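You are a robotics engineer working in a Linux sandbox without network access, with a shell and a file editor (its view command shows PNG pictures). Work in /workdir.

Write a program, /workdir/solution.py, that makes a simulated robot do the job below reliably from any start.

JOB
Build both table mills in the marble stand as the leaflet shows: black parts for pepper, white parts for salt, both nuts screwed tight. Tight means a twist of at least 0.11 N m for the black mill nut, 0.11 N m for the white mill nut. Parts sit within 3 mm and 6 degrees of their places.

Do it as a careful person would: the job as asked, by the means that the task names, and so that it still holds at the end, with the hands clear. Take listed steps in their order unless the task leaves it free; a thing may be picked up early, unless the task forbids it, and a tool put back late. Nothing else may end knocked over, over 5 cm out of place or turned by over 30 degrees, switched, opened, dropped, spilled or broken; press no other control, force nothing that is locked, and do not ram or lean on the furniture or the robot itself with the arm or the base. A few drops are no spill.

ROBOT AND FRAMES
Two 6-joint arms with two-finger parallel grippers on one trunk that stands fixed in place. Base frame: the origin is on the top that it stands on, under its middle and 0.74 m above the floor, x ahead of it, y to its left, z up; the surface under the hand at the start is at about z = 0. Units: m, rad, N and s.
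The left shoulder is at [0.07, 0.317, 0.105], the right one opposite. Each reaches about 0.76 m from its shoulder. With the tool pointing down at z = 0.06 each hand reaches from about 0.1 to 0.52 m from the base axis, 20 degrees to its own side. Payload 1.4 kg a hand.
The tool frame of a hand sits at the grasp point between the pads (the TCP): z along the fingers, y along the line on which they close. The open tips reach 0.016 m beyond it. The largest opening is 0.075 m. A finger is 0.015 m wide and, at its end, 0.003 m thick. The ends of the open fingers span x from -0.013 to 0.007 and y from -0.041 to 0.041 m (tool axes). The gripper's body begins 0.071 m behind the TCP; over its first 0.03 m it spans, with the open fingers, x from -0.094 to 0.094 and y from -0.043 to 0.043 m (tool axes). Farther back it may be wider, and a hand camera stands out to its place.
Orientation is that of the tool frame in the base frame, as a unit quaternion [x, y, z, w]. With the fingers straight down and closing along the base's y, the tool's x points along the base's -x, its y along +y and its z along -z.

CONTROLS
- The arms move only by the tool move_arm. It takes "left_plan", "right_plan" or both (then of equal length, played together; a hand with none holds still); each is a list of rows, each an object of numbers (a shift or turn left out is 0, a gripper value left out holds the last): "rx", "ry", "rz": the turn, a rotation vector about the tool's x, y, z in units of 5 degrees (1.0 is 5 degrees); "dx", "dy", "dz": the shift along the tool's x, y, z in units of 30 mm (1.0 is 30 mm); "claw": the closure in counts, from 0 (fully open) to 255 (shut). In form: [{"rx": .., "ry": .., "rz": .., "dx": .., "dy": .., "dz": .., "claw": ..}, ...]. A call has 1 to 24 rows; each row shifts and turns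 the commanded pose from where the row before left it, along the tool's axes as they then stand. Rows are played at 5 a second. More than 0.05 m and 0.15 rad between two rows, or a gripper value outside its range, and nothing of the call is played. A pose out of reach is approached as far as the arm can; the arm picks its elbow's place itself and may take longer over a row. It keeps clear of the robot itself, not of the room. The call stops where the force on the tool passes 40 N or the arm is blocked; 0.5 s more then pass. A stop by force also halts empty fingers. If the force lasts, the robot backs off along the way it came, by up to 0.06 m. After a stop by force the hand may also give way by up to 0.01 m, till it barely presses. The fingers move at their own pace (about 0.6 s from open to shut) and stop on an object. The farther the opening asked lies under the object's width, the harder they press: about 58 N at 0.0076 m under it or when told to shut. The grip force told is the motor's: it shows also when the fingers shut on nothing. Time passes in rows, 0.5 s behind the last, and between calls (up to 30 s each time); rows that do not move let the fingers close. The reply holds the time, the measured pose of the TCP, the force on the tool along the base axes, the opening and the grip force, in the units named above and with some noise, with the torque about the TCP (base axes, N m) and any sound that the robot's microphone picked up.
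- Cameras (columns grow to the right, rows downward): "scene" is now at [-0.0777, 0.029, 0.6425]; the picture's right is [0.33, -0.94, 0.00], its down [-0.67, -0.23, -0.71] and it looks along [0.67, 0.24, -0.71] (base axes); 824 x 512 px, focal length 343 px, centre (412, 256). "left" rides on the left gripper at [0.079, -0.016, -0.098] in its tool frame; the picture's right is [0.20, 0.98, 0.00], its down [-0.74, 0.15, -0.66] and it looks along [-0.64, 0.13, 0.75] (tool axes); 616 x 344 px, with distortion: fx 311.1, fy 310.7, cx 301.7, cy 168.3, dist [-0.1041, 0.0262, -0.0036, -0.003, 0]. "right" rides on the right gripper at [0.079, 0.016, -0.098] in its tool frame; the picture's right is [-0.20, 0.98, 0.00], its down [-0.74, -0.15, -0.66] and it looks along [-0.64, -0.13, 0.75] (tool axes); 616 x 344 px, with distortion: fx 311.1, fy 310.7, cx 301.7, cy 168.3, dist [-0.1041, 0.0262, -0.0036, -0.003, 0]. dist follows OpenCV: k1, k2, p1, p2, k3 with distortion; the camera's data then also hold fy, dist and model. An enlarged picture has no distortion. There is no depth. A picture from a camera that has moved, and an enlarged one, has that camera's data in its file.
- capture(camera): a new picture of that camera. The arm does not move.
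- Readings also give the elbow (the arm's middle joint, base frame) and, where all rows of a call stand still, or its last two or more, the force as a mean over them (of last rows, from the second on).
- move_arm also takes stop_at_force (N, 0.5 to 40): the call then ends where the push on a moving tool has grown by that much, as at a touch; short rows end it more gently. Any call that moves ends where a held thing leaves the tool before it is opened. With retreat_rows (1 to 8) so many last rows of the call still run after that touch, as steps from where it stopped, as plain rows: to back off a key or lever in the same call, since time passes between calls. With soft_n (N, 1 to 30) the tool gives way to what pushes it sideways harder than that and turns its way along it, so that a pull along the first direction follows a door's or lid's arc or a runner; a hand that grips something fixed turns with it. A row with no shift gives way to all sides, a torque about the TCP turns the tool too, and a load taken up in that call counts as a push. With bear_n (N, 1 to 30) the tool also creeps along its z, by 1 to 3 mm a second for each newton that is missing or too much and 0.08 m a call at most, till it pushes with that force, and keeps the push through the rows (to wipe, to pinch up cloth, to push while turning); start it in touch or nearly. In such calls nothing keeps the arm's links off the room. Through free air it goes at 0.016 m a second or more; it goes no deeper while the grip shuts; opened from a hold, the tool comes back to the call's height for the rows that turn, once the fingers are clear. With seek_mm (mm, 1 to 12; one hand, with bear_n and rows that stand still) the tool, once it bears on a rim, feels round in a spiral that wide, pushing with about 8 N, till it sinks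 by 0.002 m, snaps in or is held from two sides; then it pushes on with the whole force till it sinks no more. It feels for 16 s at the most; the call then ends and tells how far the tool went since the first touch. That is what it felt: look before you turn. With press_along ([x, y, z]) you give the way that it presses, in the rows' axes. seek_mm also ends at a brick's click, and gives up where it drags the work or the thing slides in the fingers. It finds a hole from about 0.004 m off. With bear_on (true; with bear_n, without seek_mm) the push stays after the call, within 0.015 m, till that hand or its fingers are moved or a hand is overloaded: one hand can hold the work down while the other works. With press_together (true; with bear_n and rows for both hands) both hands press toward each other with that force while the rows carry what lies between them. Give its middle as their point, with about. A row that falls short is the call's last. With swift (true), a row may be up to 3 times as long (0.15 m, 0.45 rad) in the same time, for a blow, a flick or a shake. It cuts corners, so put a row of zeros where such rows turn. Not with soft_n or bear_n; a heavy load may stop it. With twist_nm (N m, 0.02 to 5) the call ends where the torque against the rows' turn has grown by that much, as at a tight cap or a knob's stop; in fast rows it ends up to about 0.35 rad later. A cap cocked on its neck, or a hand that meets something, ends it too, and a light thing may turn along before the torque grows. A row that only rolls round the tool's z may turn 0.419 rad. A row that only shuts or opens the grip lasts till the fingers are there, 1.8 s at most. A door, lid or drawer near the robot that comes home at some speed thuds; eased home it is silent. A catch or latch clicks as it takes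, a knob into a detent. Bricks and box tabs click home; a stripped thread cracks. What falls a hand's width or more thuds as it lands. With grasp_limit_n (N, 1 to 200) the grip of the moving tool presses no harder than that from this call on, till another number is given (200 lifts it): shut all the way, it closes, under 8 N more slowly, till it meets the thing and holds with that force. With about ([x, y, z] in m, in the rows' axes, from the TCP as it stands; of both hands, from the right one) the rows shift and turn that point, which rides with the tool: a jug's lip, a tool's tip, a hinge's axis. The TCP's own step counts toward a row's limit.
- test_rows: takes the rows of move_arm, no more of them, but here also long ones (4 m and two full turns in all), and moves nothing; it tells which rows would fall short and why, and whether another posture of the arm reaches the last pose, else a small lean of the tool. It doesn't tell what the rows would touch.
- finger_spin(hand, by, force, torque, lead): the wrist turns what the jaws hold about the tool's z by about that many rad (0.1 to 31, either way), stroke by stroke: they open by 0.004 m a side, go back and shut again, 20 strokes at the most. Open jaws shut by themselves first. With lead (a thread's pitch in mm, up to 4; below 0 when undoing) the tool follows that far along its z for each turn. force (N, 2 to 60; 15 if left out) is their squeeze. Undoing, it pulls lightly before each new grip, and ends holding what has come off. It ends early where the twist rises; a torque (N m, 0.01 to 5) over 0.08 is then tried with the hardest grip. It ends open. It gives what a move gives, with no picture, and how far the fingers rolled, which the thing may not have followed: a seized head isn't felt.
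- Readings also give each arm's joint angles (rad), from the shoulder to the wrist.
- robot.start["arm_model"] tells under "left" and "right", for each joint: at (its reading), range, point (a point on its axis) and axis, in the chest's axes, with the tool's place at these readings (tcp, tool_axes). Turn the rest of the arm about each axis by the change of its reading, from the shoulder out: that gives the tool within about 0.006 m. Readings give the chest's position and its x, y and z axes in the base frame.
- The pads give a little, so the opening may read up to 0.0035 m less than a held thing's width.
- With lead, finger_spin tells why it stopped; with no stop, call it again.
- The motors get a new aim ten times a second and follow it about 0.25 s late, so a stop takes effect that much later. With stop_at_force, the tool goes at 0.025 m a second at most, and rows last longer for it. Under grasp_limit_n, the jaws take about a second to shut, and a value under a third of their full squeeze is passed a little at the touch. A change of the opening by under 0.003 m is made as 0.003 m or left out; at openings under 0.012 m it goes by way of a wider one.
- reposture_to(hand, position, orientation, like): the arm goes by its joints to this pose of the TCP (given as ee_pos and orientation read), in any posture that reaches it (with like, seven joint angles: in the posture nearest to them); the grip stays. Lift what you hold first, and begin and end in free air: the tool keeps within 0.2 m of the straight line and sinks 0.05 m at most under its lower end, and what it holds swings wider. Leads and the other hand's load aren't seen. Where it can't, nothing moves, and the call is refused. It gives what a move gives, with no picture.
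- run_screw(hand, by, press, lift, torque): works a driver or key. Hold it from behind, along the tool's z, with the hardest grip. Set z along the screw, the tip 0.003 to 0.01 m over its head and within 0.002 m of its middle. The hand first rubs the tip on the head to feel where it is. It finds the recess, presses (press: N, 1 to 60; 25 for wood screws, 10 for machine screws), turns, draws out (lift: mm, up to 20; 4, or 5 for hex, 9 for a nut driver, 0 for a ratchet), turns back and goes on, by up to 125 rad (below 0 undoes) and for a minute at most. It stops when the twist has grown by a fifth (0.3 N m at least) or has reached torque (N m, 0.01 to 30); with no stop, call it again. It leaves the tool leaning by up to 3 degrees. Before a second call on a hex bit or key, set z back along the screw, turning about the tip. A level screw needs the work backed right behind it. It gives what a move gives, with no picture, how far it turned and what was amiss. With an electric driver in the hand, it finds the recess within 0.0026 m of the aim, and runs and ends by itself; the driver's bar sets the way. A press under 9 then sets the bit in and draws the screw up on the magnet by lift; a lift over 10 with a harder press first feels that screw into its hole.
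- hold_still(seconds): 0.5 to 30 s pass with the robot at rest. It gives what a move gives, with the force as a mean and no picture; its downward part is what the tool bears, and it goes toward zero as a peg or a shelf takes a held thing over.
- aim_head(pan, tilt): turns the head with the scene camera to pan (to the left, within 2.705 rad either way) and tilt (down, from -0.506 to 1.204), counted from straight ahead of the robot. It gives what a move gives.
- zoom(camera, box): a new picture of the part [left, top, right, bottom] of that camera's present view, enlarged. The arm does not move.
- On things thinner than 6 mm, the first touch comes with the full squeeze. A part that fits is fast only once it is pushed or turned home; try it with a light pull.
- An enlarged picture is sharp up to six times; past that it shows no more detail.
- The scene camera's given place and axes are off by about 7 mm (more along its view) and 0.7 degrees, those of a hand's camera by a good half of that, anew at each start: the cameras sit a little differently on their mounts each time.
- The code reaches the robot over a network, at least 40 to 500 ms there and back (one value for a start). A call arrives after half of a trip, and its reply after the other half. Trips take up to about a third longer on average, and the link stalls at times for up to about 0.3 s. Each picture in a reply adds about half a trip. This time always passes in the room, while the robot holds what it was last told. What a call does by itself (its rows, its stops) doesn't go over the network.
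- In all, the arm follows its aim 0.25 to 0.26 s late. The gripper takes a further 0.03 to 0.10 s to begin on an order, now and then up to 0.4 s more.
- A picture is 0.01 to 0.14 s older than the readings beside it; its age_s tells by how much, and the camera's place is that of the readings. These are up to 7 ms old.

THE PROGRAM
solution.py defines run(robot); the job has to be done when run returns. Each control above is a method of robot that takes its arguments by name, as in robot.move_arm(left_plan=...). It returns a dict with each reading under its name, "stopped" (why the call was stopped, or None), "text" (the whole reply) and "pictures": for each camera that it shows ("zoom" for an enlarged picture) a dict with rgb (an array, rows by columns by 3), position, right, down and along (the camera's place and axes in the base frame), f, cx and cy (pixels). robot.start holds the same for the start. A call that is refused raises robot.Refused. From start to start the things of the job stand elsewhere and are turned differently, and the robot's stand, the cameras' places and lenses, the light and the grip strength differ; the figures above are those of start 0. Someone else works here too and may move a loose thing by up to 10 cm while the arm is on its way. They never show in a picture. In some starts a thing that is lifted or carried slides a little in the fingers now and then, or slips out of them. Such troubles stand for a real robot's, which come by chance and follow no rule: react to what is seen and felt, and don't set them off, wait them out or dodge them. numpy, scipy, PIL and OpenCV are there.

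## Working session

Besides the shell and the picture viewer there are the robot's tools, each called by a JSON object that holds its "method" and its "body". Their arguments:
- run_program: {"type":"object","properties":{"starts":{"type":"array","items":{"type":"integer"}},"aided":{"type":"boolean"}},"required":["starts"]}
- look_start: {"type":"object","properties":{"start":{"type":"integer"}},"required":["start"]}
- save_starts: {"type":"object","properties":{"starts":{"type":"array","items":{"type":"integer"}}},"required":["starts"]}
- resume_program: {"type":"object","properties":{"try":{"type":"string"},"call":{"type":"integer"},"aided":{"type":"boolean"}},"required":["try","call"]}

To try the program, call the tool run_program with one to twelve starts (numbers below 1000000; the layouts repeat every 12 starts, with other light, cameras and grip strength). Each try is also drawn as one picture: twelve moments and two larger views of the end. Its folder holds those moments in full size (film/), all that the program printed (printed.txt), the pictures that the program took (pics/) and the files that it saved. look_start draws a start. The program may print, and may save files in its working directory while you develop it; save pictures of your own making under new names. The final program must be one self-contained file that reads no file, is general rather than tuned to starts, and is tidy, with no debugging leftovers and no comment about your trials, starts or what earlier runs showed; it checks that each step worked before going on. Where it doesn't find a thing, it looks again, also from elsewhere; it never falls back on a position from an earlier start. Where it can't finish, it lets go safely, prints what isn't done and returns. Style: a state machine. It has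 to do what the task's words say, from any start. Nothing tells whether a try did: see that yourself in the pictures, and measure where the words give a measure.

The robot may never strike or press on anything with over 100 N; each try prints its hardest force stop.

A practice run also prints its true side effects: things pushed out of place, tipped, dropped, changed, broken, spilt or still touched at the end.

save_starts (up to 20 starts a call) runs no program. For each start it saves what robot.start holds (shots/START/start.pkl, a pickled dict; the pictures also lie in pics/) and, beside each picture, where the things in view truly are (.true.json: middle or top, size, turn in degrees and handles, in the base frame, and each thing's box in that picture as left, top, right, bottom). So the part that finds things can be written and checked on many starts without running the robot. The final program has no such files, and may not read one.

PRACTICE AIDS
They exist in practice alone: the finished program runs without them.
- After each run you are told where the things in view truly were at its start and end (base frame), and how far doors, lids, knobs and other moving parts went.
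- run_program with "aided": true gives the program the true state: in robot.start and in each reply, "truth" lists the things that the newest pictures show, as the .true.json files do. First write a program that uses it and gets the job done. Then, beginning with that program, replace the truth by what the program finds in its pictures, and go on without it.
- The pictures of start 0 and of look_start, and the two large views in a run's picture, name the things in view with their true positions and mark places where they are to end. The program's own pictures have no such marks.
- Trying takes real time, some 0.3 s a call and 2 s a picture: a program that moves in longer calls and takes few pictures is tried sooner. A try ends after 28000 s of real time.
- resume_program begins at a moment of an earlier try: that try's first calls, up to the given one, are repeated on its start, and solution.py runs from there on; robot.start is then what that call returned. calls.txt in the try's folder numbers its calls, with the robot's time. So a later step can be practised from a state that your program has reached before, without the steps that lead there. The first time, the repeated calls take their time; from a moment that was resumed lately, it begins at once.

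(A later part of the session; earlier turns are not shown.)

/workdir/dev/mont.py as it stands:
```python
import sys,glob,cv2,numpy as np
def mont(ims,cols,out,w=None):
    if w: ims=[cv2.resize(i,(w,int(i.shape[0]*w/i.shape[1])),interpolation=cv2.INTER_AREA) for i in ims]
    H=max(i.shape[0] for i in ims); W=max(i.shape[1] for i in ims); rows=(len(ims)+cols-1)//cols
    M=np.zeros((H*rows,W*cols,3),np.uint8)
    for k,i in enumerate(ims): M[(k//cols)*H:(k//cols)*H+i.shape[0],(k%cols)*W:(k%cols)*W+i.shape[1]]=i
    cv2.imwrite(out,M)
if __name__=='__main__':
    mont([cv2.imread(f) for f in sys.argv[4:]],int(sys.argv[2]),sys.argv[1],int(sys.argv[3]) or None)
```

```bash
cd /workdir/dev; cat ovs.py pics.py rs.sh; cat dbg.py
```

```text
import sys,glob,cv2,os
from mont import mont
run,cols,w=sys.argv[1],int(sys.argv[2]),int(sys.argv[3]); sel=[]
F=sorted(glob.glob(f'/workdir/runs/{run}*/ov/*.jpg'),key=lambda f:int(f.split('_')[-1][:-4]))
for a in sys.argv[4:]:
    lo,hi=(a.split('-')*2)[:2]
    sel+=[f for f in F if int(lo)<=int(os.path.basename(f)[:4])<=int(hi)]
mont([cv2.imread(f) for f in sel],cols,'/tmp/a.png',w or None)
"""pics.py RUN cols width calls... : raw pictures by call number"""
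import sys,glob,cv2,os,json,numpy as np
from mont import mont
def picfiles(run):
    R=sorted(glob.glob(f'/workdir/runs/{run}*'),key=len)[0]
    F=[f for f in sorted(glob.glob(R+'/pics/*.png'),key=lambda f:int(os.path.basename(f).split('_')[0])) if not os.path.basename(f).startswith('000')]
    L=[int(l.split()[0]) for l in open(R+'/calls.txt') if l[0].isdigit() and l.split()[3] in('zoom','capture')]
    return dict(zip(L[::-1],F[::-1]))
if __name__=='__main__':
    P=picfiles(sys.argv[1]); ims=[]
    for a in sys.argv[4:]:
        lo,hi=(a.split('-')*2)[:2]
        for n in range(int(lo),int(hi)+1):
            if n in P:
                im=(255*(cv2.imread(P[n])/255.)**(1/1.3)).astype(np.uint8); cv2.putText(im,str(n),(4,18),0,.7,(255,255,0),2); ims.append(cv2.resize(im,(824,512)) if im.shape[1]==824 else cv2.copyMakeBorder(cv2.resize(im,(824,460)),0,52,0,0,0))
    mont(ims,int(sys.argv[2]),'/tmp/a.png',int(sys.argv[3]) or None)
#!/bin/sh
# rs.sh RUN N [extra OPT] : writes a resume stub
cat > /workdir/solution.py <<F
import sys; sys.path.insert(0,'/workdir/dev')
import mill, dbg, traceback
dbg.OPT.update(pkl=True,snap=True,cap=$2+${4:-700},$3)
def run(robot):
    try: dbg.resume(robot,'$1',$2)
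    except Exception as e: dbg.print(traceback.format_exc()); print(repr(e))
    finally: dbg.print(dbg.now(),'END')
F
"""dev hooks: prints states, fits and truth; saves overlays."""
import time, pickle, numpy as np, cv2, mill, traceback, os
from mill import *
np.set_printoptions(precision=1,suppress=True,linewidth=190)
import builtins
LOGF=open('log.txt','w')
def print(*a,**k): builtins.print(*a,**k,file=LOGF,flush=True)
mill.print=print
REF=[]; T={}; LINK=[None]; NC=[0]; PIC=[0]; OPT=dict(overlay=True,pkl=False,verbose=True)
NAME={'peppercorn jar':('jar','black'),'rock salt jar':('jar','white')}
def kc(o):
    n=o['name'].split()
    if o['name'] in NAME: return NAME[o['name']]
    if n[-1] in STEPS and 'thumb' not in n: return n[-1],'steel' if n[-1] in STEEL else n[0]
_call=Link.call
def call(self,control,**a):
    LINK[0]=self; NC[0]+=1
    if NC[0]>OPT.get('cap',1e9): raise RuntimeError('cap')
    r=_call(self,control,**a)
    if control=='test_rows': T['why']=r['text']
    if control in('zoom','capture'):
        T['last']=r.get('truth')
        if 'all' in T: T['all'].update({(o['name'],tuple(np.round(o['centre'],2))):o for o in r.get('truth') or []})
    elif control!='test_rows' and any(w in r.get('text','') for w in('reach','meet','thud','crack','click')):
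        print('   !',NC[0],[l for l in r['text'].split('\n') if any(w in l for w in('reach','meet','thud','crack','click'))])
    if control=='move_arm' and r.get('stopped') and OPT['verbose']:
        h='left' if 'left_plan' in a else 'right'
        print('      stop',NC[0],r['stopped'][11:].replace('(left hand)','')[:34],np.array(r[h+'_wrist_force']))
    return r
Link.call=call
def now(): return f"[{NC[0]} t{LINK[0].readings.get('time',0):.0f} cpu{time.process_time():.0f}]" if LINK[0] else '[]'
def draw(view,fits,txt):
    if not OPT['overlay']: return
    im=(255*(view.rgb[:,:,::-1]/255.)**(1/1.4)).astype(np.uint8).copy()
    for k,f in enumerate(fits):
        if f is None: continue
        for u in view.project(f.edges(f.pose)[0]):
            x,y=int(round(u[0])),int(round(u[1]))
            if 0<=x<im.shape[1]-1 and 0<=y<im.shape[0]-1: im[y:y+2,x:x+2]=[(0,255,0),(255,0,255),(0,255,255)][k%3]
    cv2.putText(im,f'{NC[0]} {txt}',(4,14),0,.5,(255,255,0)); os.makedirs('ov',exist_ok=True); cv2.imwrite(f'ov/{NC[0]:04d}_{PIC[0]}.jpg',im,[cv2.IMWRITE_JPEG_QUALITY,88]); PIC[0]+=1
    if OPT['pkl']: pickle.dump(dict(rgb=view.rgb.astype(np.uint8),eye=view.eye,axes=view.axes,f=view.f,centre=view.centre,truth=T.get('last'),poses=[f and (f.guess.p,f.guess.R,f.pose.p,f.pose.R) for f in fits],txt=txt),open(f'ov/{NC[0]:04d}_{PIC[0]-1}.pkl','wb'))
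def wrap_method(cls,name):
    def deco(f):
        old=getattr(cls,name)
        def new(self,*a,**k): return f(old,self,*a,**k)
        new.__name__=name; setattr(cls,name,new)
    return deco
for st in 'wake survey choose search pick deliver fit_in check regrip screw inspect recover give_up'.split():
    @wrap_method(Job,st)
    def _(old,self,st=st):
        if st not in('choose','fit_in','check'): print(now(),st.upper(),*( [(g:=self.grasp).arm.name,g.thing,g.thing.middle*1000,'lying' if g.thing.lying else '' if g.thing.upright else 'upside', 'lean',round(np.arcsin(-g.pose.R[2,0]),2),'side',round(np.arcsin(g.pose.R[2,1]),2),'open',round(g.opening,3),'hold',round(g.thing.pose.local(g.pose.point(TIPS))[2],3)] if st=='pick' else []))
        r=old(self)
        if st in('survey','search'):
            w=self.world
            print('    stand',w.stand.p[:2]*1000,np.degrees(bearing(w.stand.R[:,0])).round(),'lack',less(w.wanted(),w.loose),'clutter',len(w.clutter),' '.join(f"{t.kind[:2]}{t.colour[0]}{t.score:.2f}{'' if t.upright else 'L' if t.lying else 'U'}" for t in w.loose))
        return r
def true_rel(g):
    L=T.get('last')
    if not L: return None
    jars=[o for o in L if kc(o)==('jar',g.mill.colour)]
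    parts=[o for o in L if kc(o) and kc(o)[0]==g.kind]
    if g.kind=='jar':
        st=[o for o in L if o['name']=='marble mill stand']
        if not st or not jars: return None
        S=Pose(at_height(st[0]['centre'],0),rot(UP*np.radians(st[0]['yaw'])))
        W=min((S.point(w*vec(1,s,1)) for w in WELLS for s in(1,-1)),key=lambda w:norm(w-g.mill.well))
        return np.r_[(np.array(jars[0]['centre'])-W-UP*.074)*1000,jars[0]['tilt']]
    if not jars or not parts: return None
    j=np.array(jars[0]['centre']); o=min(parts,key=lambda o:norm(np.array(o['centre'])-j-UP*.08))
    return np.r_[(np.array(o['centre'])-j+UP*(.074-g.part.height/2))*1000,o['tilt'],jars[0]['tilt']]
@wrap_method(Gauge,'find_mill')
def _(old,self,camera,expected):
    r=old(self,camera,expected)
    if r is None: print('      no mill in',camera.name,NC[0])
    return r
def log(self,camera,base,part):
    hand=self.__dict__.pop('hand',None)
    if base: draw(base.view,[base,part and (part if part.view is base.view else None)] if hand is None else [base,part,hand],f'{camera.name} {self.kind} {base.score:.2f} {part.score if part else 0:.2f}')
    self.txt=getattr(self,'txt','')
    if base and part:
        p=base.pose.inverse()*part.pose
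        self.txt+=f' {camera.name[0]}{p.on_axis(self.part.height/2)*1000-UP*self.part.height*500}{base.score:.2f}/{part.score:.2f}'
        if hand: self.txt+=f' h{hand.score:.2f}{(base.pose.local(part.guess.on_axis(self.part.height/2))-UP*self.part.height/2)*1000}'
    elif base: self.txt+=f' {camera.name[0]} nopart'
    t=true_rel(self)
    if t is not None: self.tr=t
Gauge.log=log
@wrap_method(Gauge,'read')
def _(old,self,resting=None):
    self.txt=''; self.tr=None; e=self.expected() if resting is None else None
    p=old(self,resting)
    if e: self.txt+=f' e{e.on_axis(self.part.height/2)*1000-UP*self.part.height*500}'
    if OPT['verbose']: print('     ',NC[0],'G',p.on_axis(self.part.height/2)*1000-UP*self.part.height*500,f'{np.degrees(angle_between(p.axis,UP)):.1f}','true',self.tr,self.txt)
    return p
@wrap_method(Picker,'recognise')
def _(old,self,arm,thing):
    try: return old(self,arm,thing)
    finally:
        F=self.fits
        draw(F[0][1].view,[F[0][1]],f'recog {F[0][0]} {F[0][1].score:.2f}')
        print('    recog',NC[0],' '.join(f"{k}{f.pose.axis[2]:+.1f}:{f.score:.2f}/{f.evidence:.2f}" for k,f in F[:4]),'pale',round(F[0][1].paleness(),2),'det',round(F[0][1].detail().mean(),2),'off',(F[0][1].pose.on_axis(F[0][1].shape.height/2)-thing.middle)*1000)
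@wrap_method(Picker,'look')
def _(old,self,arm,shape,guess,*a,**k):
    f=old(self,arm,shape,guess,*a,**k); draw(f.view,[f],f'look {f.score:.2f}')
    if OPT['verbose']: print('      look',NC[0],f'{f.score:.2f} d{f.detail().mean():.1f}',arm.pose.local(f.pose.p)*1000)
    return f
@wrap_method(Arm,'review_grip')
def _(old,self,*a):
    g=self.grip; f=old(self,*a)
    if f: draw(f.view,[f],f'grip {f.score:.2f}')
    if OPT['verbose'] and (not a or not f or norm(g.p-self.grip.p)>.0015): print('      grip',NC[0],g.p*1000,'->',self.grip.p*1000,self.grip.axis,'w',self.opening,f and round(f.score,2))
    return f
def relyaw():
    L=T.get('last') or []; N=[o for o in L if kc(o) and kc(o)[0]=='nut' and o['centre'][2]>.1]
    return [(o['name'][0],(o['yaw']-j['yaw'])%360,j['yaw']) for o in N for j in L if kc(j)==('jar',kc(o)[1])]
Fitter.report=lambda self,h,firm,stopped: print('    stroke',NC[0],round(h*1000,2),round(firm),stopped,round(getattr(self,'turned',0),2),self.arm.reading('wrist_force'),self.arm.reading('wrist_torque').tolist(),relyaw())
@wrap_method(Scout,'search')
def _(old,self):
    n=len(self.blind); t=time.process_time(); r=old(self); print('    search',NC[0],r,n,'->',len(self.blind),[str(t) for t in self.world.loose[-2:]],round(time.process_time()-t,1)); return r
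# ---- snapshots for resume
@wrap_method(Job,'choose')
def _(old,self):
    L=self.crew.link; r,L.robot=L.robot,None; rd=L.readings; L.readings={k:v for k,v in rd.items() if k not in('pictures','arm_model')}
    g,self.scout.last_glance=self.scout.last_glance,None
    os.makedirs('snap',exist_ok=True)
    ft,self.scout.first_tones=self.scout.first_tones,None
    if not os.path.exists('snap/first.npy') and ft is not None: np.save('snap/first.npy',ft.astype(np.float16))
    if OPT.get('snap') and 'wake' not in self.__dict__: pickle.dump(self,open(f'snap/{NC[0]}.pkl','wb'))
    L.robot=r; L.readings=rd; self.scout.last_glance=g; self.scout.first_tones=ft
    return old(self)
def resume(robot,run,n,state='choose'):
    import glob
    job=pickle.load(open(glob.glob(f'/workdir/runs/{run}*/snap/{n}.pkl')[0],'rb')); job.crew.link.robot=robot; NC[0]=n; LINK[0]=job.crew.link
    F=glob.glob(f'/workdir/runs/{run}*/snap/first.npy'); job.scout.first_tones=np.load(F[0]).astype(np.float32) if F else None
    job.scout.unchanged=lambda: (job.scout.__dict__.pop('unchanged'),setattr(job.scout,'last_glance',job.scout.glance()),True)[2]
    job.wake=getattr(job,state); Job.run(job)
@wrap_method(Aim,'note')
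def _(old,self,spot,play,passed):
    old(self,spot,play,passed); print('      peck',NC[0],'ok' if passed else 'MISS',spot[:2]*1000,'play',round(play*1000,2),'next',self.best(play)[:2]*1000)
@wrap_method(Picker,'shove')
def _(old,self,thing):
    t=thing.thing; tr=lambda: [(np.array(o['centre'])*1000,o['tilt'],o['yaw']) for o in T.get('last') or [] if kc(o)==t.label]
    print('    shove',t,thing.stroke*1000,'tip',(thing.pose.point(TIPS)-t.middle)*1000)
    try: return old(self,thing)
    finally:
        a=tr(); thing.arm.camera.enlarge(thing.arm.camera.whole.size/2,1); print('    shoved',NC[0],a,'->',tr())
@wrap_method(Arm,'reaches')
def _(old,self,poses):
    r=old(self,poses)
    if not r:
        REF.append(self.name[0])
        if OPT.get('why'): pickle.dump((self.name,self.opening,[(p.p,p.R) for p in poses],T['why']),open('refused.pkl','ab'))
    elif OPT.get('why'): pickle.dump((self.name,self.opening,[(p.p,p.R) for p in poses],None),open('refused.pkl','ab'))
    if not r: pass
    elif REF: print('    refused',NC[0],''.join(REF)); REF.clear()
    return r
@wrap_method(Fitter,'watch')
def _(old,self,gauge):
    old(self,gauge)
    if len(gauge.vantages)!=1: print('    watch',NC[0],[c.name for c in gauge.cameras],len(gauge.vantages))
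@wrap_method(HandCamera,'with_bearings')
def _(old,self,*a):
    c=old(self,*a); print('    bearings',NC[0],self.name,np.degrees(rotvec_of(c.error.R))); return c


# ---- fault injection: OPT['drop']={kind:probability}; drops the load somewhere along the carry
RNG=np.random.default_rng(); DROPS={}
@wrap_method(Arm,'sweep')
def _(old,self,postures):
    t=self.load
    if t is None or RNG.random()>=OPT.get('drop',{}).get(t.kind,0) or DROPS.get(t.kind,0)>=OPT.get('most',{}).get(t.kind,2) or (OPT.get('only_to_mill') and not T.get('to_mill')): return old(self,postures)
    DROPS[t.kind]=DROPS.get(t.kind,0)+1
    rows=[]; self.play=lambda r: rows.extend(r); old(self,postures); del self.play
    n=max(1,int(len(rows)*RNG.uniform(*OPT.get('share',(.1,1.0))))); rows=rows[:n]
    k=max(0,n-3); rows[k]=dict(rows[k],**self.claw_row(min(self.opening+.012,.075)))
    try: self.play(rows)
    except Trouble: pass
    print('  INJECT',NC[0],t,'row',n,'at',self.pose.p*1000); self.link.call('hold_still',seconds=1.0); self.play([self.claw_row(0)])
    raise Trouble('injected: the held thing left the tool')
@wrap_method(Fitter,'approach')
def _(old,self,*a):
    T['to_mill']=True
    try: return old(self,*a)
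    finally: T['to_mill']=False
@wrap_method(Survey,'run_on_changes')
def _(old,self,*a):
    n=len(self.things); old(self,*a); print('    changes',NC[0],[(str(t),round(float(t.score),2),t.middle*1000,t.pose.axis) for t in self.things[n:]])
@wrap_method(Scout,'survey')
def _(old,self):
    T['all']={}; old(self)
    odd=[o for o in T['all'].values() if kc(o) and o['centre'][2]<.08 and not any((t.kind,t.colour)==kc(o) and norm(t.middle-o['centre'])<.02 and abs(np.degrees(np.arccos(np.clip(t.pose.axis[2],-1,1)))-o['tilt'])%180<30 for t in self.world.loose)]
    if odd: print('    UNMATCHED',[(o['name'],np.array(o['centre'])*1000,o['tilt']) for o in odd])
    T.pop('all')

@wrap_method(Job,'pick')
def _(old,self):
    if self.grasp.thing.kind==OPT.get('until'): raise RuntimeError('until')
    return old(self)

def fresh(robot,n,stand,counts):
    """a new Job in the middle of a try: stand=(x,y,yaw deg), counts = parts in (black, white)"""
    NC[0]=n; job=Job(robot); w=job.world
    w.stand=Pose((stand[0],stand[1],0),rot(UP*np.radians(stand[2])))
    for m,well,c in zip(w.mills,WELLS,counts):
        m.well=w.stand.point(well)
        for k in STEPS[:c]: m.add(k)
        m.checked=True; m.tight=c==6
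    for a in job.crew.arms: a.open(WIDEST); a.camera.true_up()
    job.crew.head=HeadCamera(job.crew.link); job.scout.lost_at=vec(*OPT.get('lost',(.15,.39)),0)
    if OPT.get('first'):
        import first; job.scout.first_tones=first.first(OPT['first'])[1].tones()
    job.crew.wake=lambda: job.crew.__dict__.pop('wake')
    job.run()
```

```bash
cd /workdir/dev; python ovs.py 051_start74 3 500 1917 1948 1956 2471 2503 2510 2554 2597 3510-3520
```

```text
(no output)
```

View /tmp/a.png

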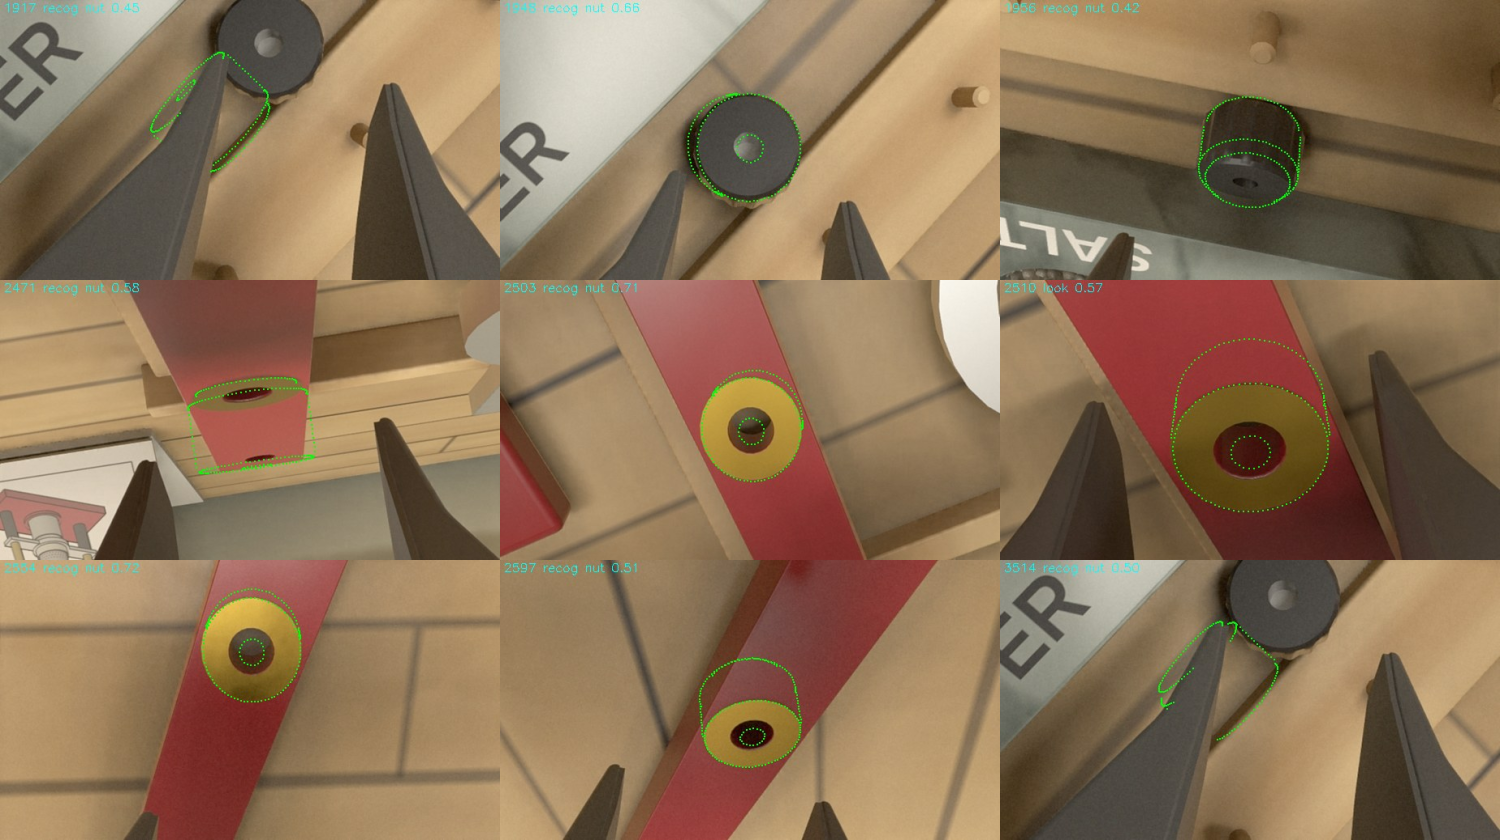

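```bash
cd /workdir/dev; mkdir -p bak14; cp p*_*.py final.py bak14/; cat p4_world.py; sed -n 1,330p p2_vision.py
```

```text
# ---------------------------------------------------------------------------------- the world

COLOURS = ("black", "white")
STEPS = ("jar", "spring", "ring", "cone", "crown", "nut")       # the leaflet's order
STEEL = ("spring", "crown")                                     # these fit either mill


class Thing:
    """A part of a mill; its pose has its origin in the middle of the part's underside."""

    def __init__(self, kind, colour, pose, score=1.0):
        self.kind, self.colour, self.pose, self.score = kind, "steel" if kind in STEEL else colour, pose, score
        self.shape, self.tries = SHAPES[kind], 0
        self.rough = False      # whether it was only seen from afar by a hand's camera that had no bearings
        self.shunned = []       # the tool's axes in the grasps that were tried on it
        self.sightings = {}     # by arm: its pose in that arm's readings
        self.opening = min(2 * self.shape.radius + 0.02, WIDEST)

    def __str__(self):
        return f"{self.colour} {self.kind}"

    @property
    def label(self):
        return self.kind, self.colour

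    @property
    def middle(self):
        return self.pose.on_axis(self.shape.height / 2)

    def middle_for(self, arm):
        """Its middle in this arm's readings, as far as that is known."""
        return self.sightings.get(arm, self.pose).on_axis(self.shape.height / 2)

    @property
    def upright(self):
        return self.pose.axis[2] > 0.7

    @property
    def lying(self):
        return abs(self.pose.axis[2]) <= 0.7

    @property
    def rest_height(self):
        """How high its middle is over what it rests on."""
        return self.shape.radius if self.lying else self.shape.height / 2

    def rest_at(self, middle):
        """Squares its pose to standing or lying, with its middle here."""
        axis = unit(self.pose.axis * (vec(1, 1, 0) if self.lying else UP))
        axis = axis * (-1 if self.shape.reversible and axis[2] < 0 else 1)
        self.pose = Pose.along(middle - axis * self.shape.height / 2, axis)

    def hidden(self, screens, eye):
        others = [(shape, pose) for shape, pose in screens if pose is not self.pose]
        return any_hides(others, self.pose.point(self.shape.corners[::4]), eye).mean() > 0.3

    def among(self, things):
        return any(self.kind == other.kind and norm(self.middle - other.middle) < 0.02 + self.shape.radius
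                   for other in things)


class Mill:
    """One mill as far as it is built."""

    def __init__(self, colour):
        self.colour, self.well = colour, None
        self.checked, self.tight = True, False  # whether its last part was seen to sit right; whether its nut is tight
        self.parts, self.shapes = [], []        # with each part, the shape of all up to it

    def __str__(self):
        return "pepper mill" if self.colour == "black" else "salt mill"

    @property
    def shape(self):
        return self.shapes[-1]

    def add(self, kind):
        self.shapes.append(self.shape.topped(SHAPES[kind], SEATS[kind]) if self.parts else SHAPES[kind])
        self.parts.append(kind)
        self.checked = False

    def remove(self):
        del self.parts[-1], self.shapes[-1]
        self.checked = True

    def needs(self):
        """The (kind, colour) of the parts that are still to come, in their order."""
        return [(kind, "steel" if kind in STEEL else self.colour) for kind in STEPS[len(self.parts):]]


class World:
    """What is known of the table, as (shape, pose) pairs and Things."""

    FEET = [(Block.slab(72, 200, 12), Pose((0.06, y, 0))) for y in (-0.3, 0.3)] + [(drum(54, 30), Pose((0.01, 0, 0)))]
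    TURRETS = [(drum(42, 140), Pose((0.065, y, 0))) for y in (-0.3, 0.3)]
    MAST = (drum(38, 700), ORIGIN)
    # The robot keeps its hands out of these, which lie over its arms' plates.
    KEEP_OUT = [(Balls(np.linspace(-0.072, 0.072, 9)[:, None] * vec(0, 1, 0), np.full(9, 0.039)),
                 Pose((0.06, y, 0.041)))
                for y in (-0.3, 0.3)]

    def __init__(self):
        self.room, self.clutter, self.loose = [], [], []
        self.stand = self.board = None
        self.mills = [Mill(colour) for colour in COLOURS]

    def fixtures(self, without=()):
        solids = self.FEET + self.room + [(STAND, self.stand)] * bool(self.stand and STAND not in without)
        return solids + [(mill.shape, Pose(mill.well)) for mill in self.mills if mill.parts and mill not in without]

    def furniture(self):
        """What stands fixed and may hide things."""
        return self.TURRETS + self.fixtures()

    def pegs(self):
        return [(PEG, self.board * Pose(peg)) for peg in PEGS] if self.board else []

    def solids(self, without=()):
        """What a hand has to keep clear of."""
        solids = self.fixtures(without) + self.clutter + self.pegs() + self.KEEP_OUT + [self.MAST]
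        solids += [(BOARD, self.board)] * bool(self.board and BOARD not in without)
        return solids + [(thing.shape, thing.pose) for thing in self.loose if thing not in without]

    def landmarks(self):
        """The solids whose edges are known."""
        solids = self.furniture() + [(PLATES, ORIGIN)] + [(BOARD, self.board)] * bool(self.board)
        solids = [(shape, pose) for shape, pose in solids if (shape.lines if isinstance(shape, Block) else shape.rims)]
        return solids[::-1] + [(thing.shape, thing.pose) for thing in self.loose if not thing.rough]

    def replace(self, old, new):
        """Notes a part that a hand has seen or put down, as resting squarely on what is under it."""
        new.rest_at(at_height(new.middle, self.floor(new.middle) + new.rest_height))
        new.tries, new.shunned, new.sightings = (old.tries, old.shunned, {}) if old else (0, [], {})
        self.loose = [thing for thing in self.loose if thing is not old] + [new]

    def slabs(self):
        return [(shape, pose) for shape, pose in ((STAND, self.stand), (BOARD, self.board)) if pose]

    def floor(self, point):
        """The height of what a part would stand on here."""
        under = [shape.height for shape, pose in self.slabs() if shape.gap(pose, at_height(point, 0.004)) < 0]
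        return max(under, default=0.0)

    @staticmethod
    def within_reach(points):
        x, y = points[..., 0], points[..., 1]
        return (np.hypot(x - 0.06, np.abs(y) - 0.3) < 0.68) & (x > -0.03) & (np.hypot(x, y) > 0.085)

    def wanted(self):
        """The (kind, colour) of each part that is not built in yet."""
        return [part for mill in self.mills for part in mill.needs()]


def less(wanted, things):
    """What remains of a list of (kind, colour) when these things are taken from it."""
    rest = list(wanted)
    for thing in things:
        if thing.label in rest:
            rest.remove(thing.label)
    return rest


def clearance(solids, centres, radii, most=0.04):
    """The least gap between any of the balls and any solid, up to `most`; balls lie along the last axis."""
    points = centres.reshape(-1, 3)
    radii = np.broadcast_to(radii, centres.shape[:-1]).ravel()
    gaps = np.full(len(points), most)
    for shape, pose in solids:
        corners = pose.point(shape.corners)
        low, high = corners.min(axis=0) - most, corners.max(axis=0) + most
        near = np.arange(len(points))
        for k in (2, 1, 0):
            near = near[(points[near, k] + radii[near] > low[k]) & (points[near, k] - radii[near] < high[k])]
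        if len(near):
            gaps[near] = np.minimum(gaps[near], shape.gap(pose, points[near]) - radii[near])
    return gaps.reshape(centres.shape[:-1]).min(axis=-1)

# ---------------------------------------------------------------------------------- pictures

def disc(radius):
    return cv2.getStructuringElement(cv2.MORPH_ELLIPSE, (2 * radius + 1,) * 2)


class View:
    """An undistorted picture with its camera."""

    BINS = 8
    CHANNELS = np.float32([[0.33, 0.34, 0.33], [0.7, 0.0, -0.7], [-0.4, 0.8, -0.4]])

    def __init__(self, picture):
        self.rgb = np.asarray(picture["rgb"], np.float32)
        self.size = vec(self.rgb.shape[1], self.rgb.shape[0])
        self.eye = np.array(picture["position"], float)
        self.axes = np.array([picture[k] for k in ("right", "down", "along")], float)
        self.f = float(picture["f"])
        self.centre = vec(picture["cx"], picture["cy"]) - 0.5
        self._cache = {}

    def forget(self):
        """Frees the memory of the maps that were worked out."""
        self._cache.clear()

    def project(self, points):
        c = (np.asarray(points) - self.eye) @ self.axes.T
        return self.centre + self.f * c[..., :2] / np.maximum(c[..., 2:], 1e-3)

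    def depth(self, points):
        return (np.asarray(points) - self.eye) @ self.axes[2]

    def ray(self, pixels):
        xy = (np.asarray(pixels) - self.centre) / self.f
        return xy @ self.axes[:2] + self.axes[2]

    def on_plane(self, pixels, z=0.0):
        ray = self.ray(pixels)
        return self.eye + ray * (z - self.eye[2]) / np.minimum(ray[..., 2:], -1e-3)

    def holds(self, pixels, border=3):
        return np.all((pixels > border) & (pixels < self.size - 1 - border), axis=-1)

    @staticmethod
    def sample(image, pixels):
        """The image's values at pixels of any array shape."""
        flat = np.asarray(pixels, np.float32).reshape(-1, 2)
        grid = np.zeros((len(flat) // 1024 + 1, 1024, 2), np.float32)
        grid.reshape(-1, 2)[:len(flat)] = flat
        values = cv2.remap(image, grid, None, cv2.INTER_LINEAR, borderMode=cv2.BORDER_REPLICATE)
        return values.reshape((-1,) + image.shape[2:])[:len(flat)].reshape(pixels.shape[:-1] + image.shape[2:])

    def cover(self, shape, pose, grow=0):
        """A mask of the pixels that a solid covers."""
        mask = np.zeros(self.rgb.shape[:2], np.uint8)
        for corners in pose.point(shape.hulls):
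            cv2.fillConvexPoly(mask, cv2.convexHull(np.round(self.project(corners)).astype(np.int32)), 1)
        return cv2.dilate(mask, disc(grow))

    def slopes(self, blur):
        """Slopes of brightness and colour along columns and rows, in units of the picture's grain."""
        if ("slopes", blur) not in self._cache:
            smooth = cv2.GaussianBlur(cv2.transform(self.rgb, self.CHANNELS), (0, 0), blur)
            gx, gy = (cv2.Sobel(smooth, cv2.CV_32F, *order, ksize=1, scale=0.5) for order in ((1, 0), (0, 1)))
            grain = np.percentile(np.abs(gx[::7, ::7]), 40, axis=(0, 1)) * 1.9
            scale = np.diag(1 / np.maximum(grain, 0.3 / blur))
            self._cache["slopes", blur] = cv2.transform(gx, scale), cv2.transform(gy, scale)
        return self._cache["slopes", blur]

    @staticmethod
    def edge_worth(across, along):
        """0 to 1: how surely slopes across and along a line mean an edge on that line."""
        strength = np.maximum(norm(across) - 0.8 * norm(along), 0.0)
        return strength ** 2 / (strength ** 2 + 9.0)

    def edge_maps(self):
        """For each direction of the normal, a half-size map of the edges' worth."""
        if "maps" not in self._cache:
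            gx, gy = (g[::2, ::2].copy() for g in self.slopes(1.6))
            angles = np.float32(np.arange(self.BINS) * np.pi / self.BINS)
            worth = [self.edge_worth(gx * c + gy * s, gy * c - gx * s).astype(np.float32)
                     for c, s in zip(np.cos(angles), np.sin(angles))]
            self._cache["maps"] = [cv2.GaussianBlur(w, (0, 0), 0.7) for w in worth]
        return self._cache["maps"]

    def detail(self):
        """A map, from 0 to 3, of fine detail; seen from near, the wood has none."""
        if "detail" not in self._cache:
            fine, coarse = (cv2.GaussianBlur(self.rgb.mean(axis=2), (0, 0), blur) for blur in (0.9, 2.0))
            detail = np.abs(fine - coarse)
            self._cache["detail"] = np.clip(detail / (np.percentile(detail, 60) + 1e-3) - 3, 0, 3)
        return self._cache["detail"]

    def edge_profiles(self, pixels, normals, offsets, blur):
        """The worth of an edge at each offset along each normal."""
        tangents = normals[:, ::-1] * (-1, 1)
        spots = (pixels[:, None, None] + normals[:, None, None] * offsets[None, :, None, None]
                 + tangents[:, None, None] * vec(-2.5, 0.0, 2.5)[None, None, :, None])
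        gx, gy = (self.sample(g, spots).mean(axis=2) for g in self.slopes(blur))
        nx, ny = normals[:, :1, None], normals[:, 1:, None]
        across, along = gx * nx + gy * ny, gy * nx - gx * ny
        return self.edge_worth(across, along), norm(across)


# ---------------------------------------------------------------------------------- shapes

def circle(x, y, z, radius):
    return [(x + radius * np.cos(t), y + radius * np.sin(t), z) for t in np.linspace(0, 2 * np.pi, 41)]


class Turned:
    """A solid of revolution about its z. Its outlines are lists of (radius, height) in mm.

    `walls` give a silhouette, `rims` show as circles; each ends with a weight, below 0 where no edge should be.
    `section` is a list of polygons of the solid, for what it hides. `drums` (radius, bottom, top) enclose it.
    The band `face` (bottom, top, radius) shows its colour.
    """

    CELL = 0.25 * MM

    def __init__(self, section, walls, rims, drums=None, face=None, reversible=False):
        self.section, self.walls, self.rims, self.reversible = section, walls, rims, reversible
        self.radius, self.height = np.vstack(section).max(axis=0) * MM
        self.drums = drums or [(self.radius / MM, 0, self.height / MM)]
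        self.face = vec(*face) * MM if face else vec(0.3 * self.height, 0.97 * self.height, 0.85 * self.radius)
        self.hulls = np.array([circle(0, 0, z0, r)[::2] + circle(0, 0, z1, r)[::2] for r, z0, z1 in self.drums]) * MM
        self.corners = self.hulls.reshape(-1, 3)
        solid = np.zeros((int(self.height / self.CELL) + 4, int(self.radius / self.CELL) + 4), np.uint8)
        for polygon in section:
            cv2.fillPoly(solid, [np.round(np.array(polygon) * MM / self.CELL + (0, 1)).astype(np.int32)], 1)
        self.solid = cv2.erode(solid, np.ones((5, 5), np.uint8)) > 0

    def topped(self, other, lift):
        """This solid with another one on its axis, `lift` higher."""
        dz = lift / MM
        return Turned(self.section + [[(r, z + dz) for r, z in polygon] for polygon in other.section],
                      self.walls + [(r0, z0 + dz, r1, z1 + dz, w) for r0, z0, r1, z1, w in other.walls],
                      self.rims + [(r, z + dz, w) for r, z, w in other.rims],
                      self.drums + [(r, z0 + dz, z1 + dz) for r, z0, z1 in other.drums])

    def width_at(self, height):
        return 2 * MM * min(self.drums, key=lambda drum: max(drum[1] - height / MM, height / MM - drum[2]))[0]

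    def gap(self, pose, points):
        """How far the points lie outside."""
        local = pose.local(points)
        r, z0, z1 = np.transpose(self.drums) * MM
        out, z = norm(local[..., None, :2]) - r, local[..., 2:]
        over = np.maximum(z0 - z, z - z1)
        return (np.hypot(np.maximum(out, 0), np.maximum(over, 0)) + np.minimum(np.maximum(out, over), 0)).min(axis=-1)

    def hides(self, pose, points, eye):
        """Which of the points this solid hides from the eye."""
        start = pose.local(points)
        ray = unit(pose.local(eye) - start)
        flat = np.maximum(norm(ray[:, :2]), 1e-3)
        nearest = -np.sum(start[:, :2] * ray[:, :2], axis=1) / flat ** 2
        off_axis = norm(start[:, :2] + ray[:, :2] * nearest[:, None])
        inside = np.sqrt(np.maximum(self.radius ** 2 - off_axis ** 2, 0)) / flat
        ends = np.sort((vec(0, self.height) - start[:, 2:]) / (ray[:, 2:] + 1e-9), axis=1)
        enters = np.maximum(np.maximum(nearest - inside, ends[:, 0]), 0)
        leaves = np.minimum(np.minimum(nearest + inside, ends[:, 1]), norm(pose.local(eye) - start))
        steps = np.linspace(enters, np.maximum(leaves, enters), 64, axis=1)
        x, y, z = (start[:, k, None] + ray[:, k, None] * steps for k in range(3))
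        column = np.minimum(np.sqrt(x * x + y * y) / self.CELL, self.solid.shape[1] - 1)
        row = np.clip(z / self.CELL + 1.5, 0, self.solid.shape[0] - 1)
        return self.solid[row.astype(int), column.astype(int)].any(axis=1)

    def edges(self, pose, eye, spacing):
        """Points on the edges that the eye sees, with their directions and weights."""
        seen_from = pose.local(eye)
        distance, facing = np.hypot(*seen_from[:2]) + 1e-9, bearing(seen_from)
        lines = []
        for r, z, weight in self.rims:
            t = np.linspace(0, 2 * np.pi, max(12, int(2 * np.pi * r * MM / spacing)), endpoint=False)
            c, s = np.cos(t), np.sin(t)
            lines.append((np.c_[r * c, r * s, z + 0 * t] * MM, np.c_[-s, c, 0 * t], weight))
        for r0, z0, r1, z1, weight in self.walls:
            cosine = (r0 * MM + (r1 - r0) / (z1 - z0) * (seen_from[2] - z0 * MM)) / distance
            if abs(cosine) < 1:
                count = max(2, int(abs(z1 - z0) * MM / spacing))
                t = (np.arange(count)[:, None] + 0.5) / count
                for side in (-1, 1):
                    out = level(facing + side * np.arccos(cosine))
                    a, b = (out * r0 + UP * z0) * MM, (out * r1 + UP * z1) * MM
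                    lines.append((a + (b - a) * t, unit(b - a) + 0 * t, weight))
        return visible_edges(self, pose, eye, lines)


def drum(radius, height):
    return Turned([[(0, 0), (radius, 0), (radius, height), (0, height)]], [], [])


def visible_edges(shape, pose, eye, lines):
    points = pose.point(np.vstack([line[0] for line in lines]))
    tangents = np.vstack([line[1] for line in lines]) @ pose.R.T
    weights = np.concatenate([np.full(len(line[0]), line[2]) for line in lines])
    shown = ~shape.hides(pose, points, eye)
    return points[shown], tangents[shown], weights[shown]


class Block:
    """A convex solid, given by its corners, with `lines` (corners, weight) that show as edges; all in mm."""

    def __init__(self, corners, lines=()):
        self.corners = np.array(corners, float) * MM
        self.hulls = self.corners[None]
        self.lines = [(np.array(line, float) * MM, weight) for line, weight in lines]
        self.planes = np.unique(ConvexHull(self.corners).equations.round(6), axis=0)
        self.radius, self.height = norm(self.corners[:, :2]).max(), self.corners[:, 2].max()

    @staticmethod
    def slab(length, width, height, lines=()):
        ring = [(x * length / 2, y * width / 2) for x, y in ((-1, -1), (1, -1), (1, 1), (-1, 1), (-1, -1))]
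        top, foot = ([(x, y, z) for x, y in ring] for z in (height, 0))
        return Block(top + foot, [(top, 1.0), (foot, 0.3), *lines])

    def gap(self, pose, points):
        """How far the points lie outside, at the least."""
        return (pose.local(points) @ self.planes[:, :3].T + self.planes[:, 3]).max(axis=-1)

    def hides(self, pose, points, eye):
        start = pose.local(points)
        outside = start @ self.planes[:, :3].T + self.planes[:, 3] + 0.2 * MM
        closing = (pose.local(eye) - start) @ self.planes[:, :3].T
        crossing = -outside / np.where(np.abs(closing) < 1e-12, 1e-12, closing)
        enters = np.where(closing < 0, crossing, 0.0).max(axis=1)
        leaves = np.where(closing >= 0, crossing, 1.0).min(axis=1)
        return enters < leaves

    def edges(self, pose, eye, spacing):
        lines = []
        for corners, weight in self.lines:
            for a, b in zip(corners, corners[1:]):
                count = max(1, int(norm(b - a) / spacing))
                t = (np.arange(count)[:, None] + 0.5) / count
                lines.append((a + (b - a) * t, unit(b - a) + 0 * t, weight))
        return visible_edges(self, pose, eye, lines)


class Balls:
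    """A solid made of balls."""

    AROUND = unit(np.array([way for way in itertools.product((-1.0, 0.0, 1.0), repeat=3) if any(way)]))

    def __init__(self, centres, radii):
        self.centres, self.radii = centres, radii
        self.hulls = centres[:, None] + radii[:, None, None] * self.AROUND
        self.corners = self.hulls.reshape(-1, 3)

    def gap(self, pose, points):
        return (cdist(pose.local(points), self.centres) - self.radii).min(axis=1)

    @staticmethod
    def cover(centres, radii, points, eye):
        ray, toward = eye - points, centres - points[:, None]
        share = np.clip(np.sum(toward * ray[:, None], axis=-1) / np.sum(ray * ray, axis=-1)[:, None], 0, 1)
        return (norm(toward - share[..., None] * ray[:, None]) < radii).any(axis=1)

    def hides(self, pose, points, eye):
        return self.cover(self.centres, self.radii, pose.local(points), pose.local(eye))


class Group:
    """Several (shape, pose) pairs as one rigid shape, for fitting; it counts as having the first one's size."""

    def __init__(self, members):
        self.members, self.radius, self.height = members, members[0][0].radius, members[0][0].height
        self.corners = np.vstack([pose.point(shape.corners) for shape, pose in members])

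    def edges(self, pose, eye, spacing):
        members, found = [(shape, pose * place) for shape, place in self.members], []
        for shape, place in members:
            edges = shape.edges(place, eye, spacing)
            for other, where in members:
                if where is not place and other.height > 0.02:
                    shown = ~other.hides(where, edges[0], eye)
                    edges = [values[shown] for values in edges]
            found.append(edges)
        return [np.concatenate(values) for values in zip(*found)]


def any_hides(solids, points, eye):
    """Which of the points any of these (shape, pose) pairs hides from the eye."""
    return np.any([np.zeros(len(points))] + [shape.hides(pose, points, eye) for shape, pose in solids], axis=0)


def fingertips(opening):
    """The outlines of both fingertips as the hand's own camera sees them, in the tool's frame."""
    back = [(6, 2.9, 15.5), (6.6, 3.8, 9.6), (7.2, 4.5, 2.6), (8, 5.1, -5.4), (8, 8.4, -17.4)]
    pad = [(5.4, 0.15, 15), (-4.5, 0.15, 15), (-13.3, 0.15, 4.6), (-26, 0.15, -11.4)]
    lines = [([(x, side * (opening / MM / 2 + y), z) for x, y, z in line], 1.0)
             for side in (-1, 1) for line in (back, pad)]
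    return Block(PALM.corners / MM, lines)


def finger(side):
    """One finger as two blocks, in the tool's frame but with its pad on y = 0; the first has its outlines."""
    end = [(-36, -18, 7), (-13.3, 4.6, 4.5), (-5.3, 15.8, 3), (5.8, 15.8, 3), (7.2, 2.6, 4.5), (8.2, -18, 8.5)]
    root = [(8.5, -18, 9), (-38, -18, 7), (9, -45, 30), (-95, -50, 20), (9, -70, 30), (-95, -70, 20)]
    faces = [[[(x, side * thickness * outer, z) for x, z, thickness in piece] for outer in (0, 1)]
             for piece in (end, root)]
    return [Block(faces[0][0] + faces[0][1], [(face, 1.0) for face in faces[0]]), Block(faces[1][0] + faces[1][1])]


FINGERS = {side: finger(side) for side in (-1, 1)}
PALM = Block(list(itertools.product((-95, 12), (-45, 45), (-85, -60))))


def finger_pair(near, opening):
    """The outlines of both fingers' ends, in the tool's frame, as they look from the side `near`."""
    lines = [(line / MM + (0, side * opening / MM / 2, 0), weight) for side in (near, -near)
             for line, weight in FINGERS[side][0].lines]
    return Block(np.vstack([line for line, _ in lines[:2]]), lines[:3])


# The inner ends of the plates that the arms stand on, in the base frame.
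PLATES = Block([(x, y, z) for x in (24, 96) for y in (-300, 300) for z in (0, 2)],
               [([(x, side * y, 2) for x, y in ((24, 265), (24, 205), (29, 200), (91, 200), (96, 205), (96, 250))], 1.0)
                for side in (-1, 1)]
               + [(circle(x, y, 2, 3)[::5], 1.0) for x in (40, 80) for y in (-250, -210, 210, 250)])
# The stand's wells lie along its x; its labels lie toward -y.
WELLS = [vec(x, 0.008, 0.012) for x in (-0.055, 0.055)]
LABELS = [vec(x, -0.037, 0.026) for x in (-0.055, 0.055)]
STAND = Block.slab(210, 100, 26, [(circle(x, 8, 26, 29.3), 1.5) for x in (-55, 55)])
PEGS = [vec(x, 0.0, 0.009) for x in (-0.081, -0.027, 0.027, 0.081)]
BOARD = Block.slab(210, 44, 9)
PEG = Block.slab(5, 5, 11)
SHAPES = {
```

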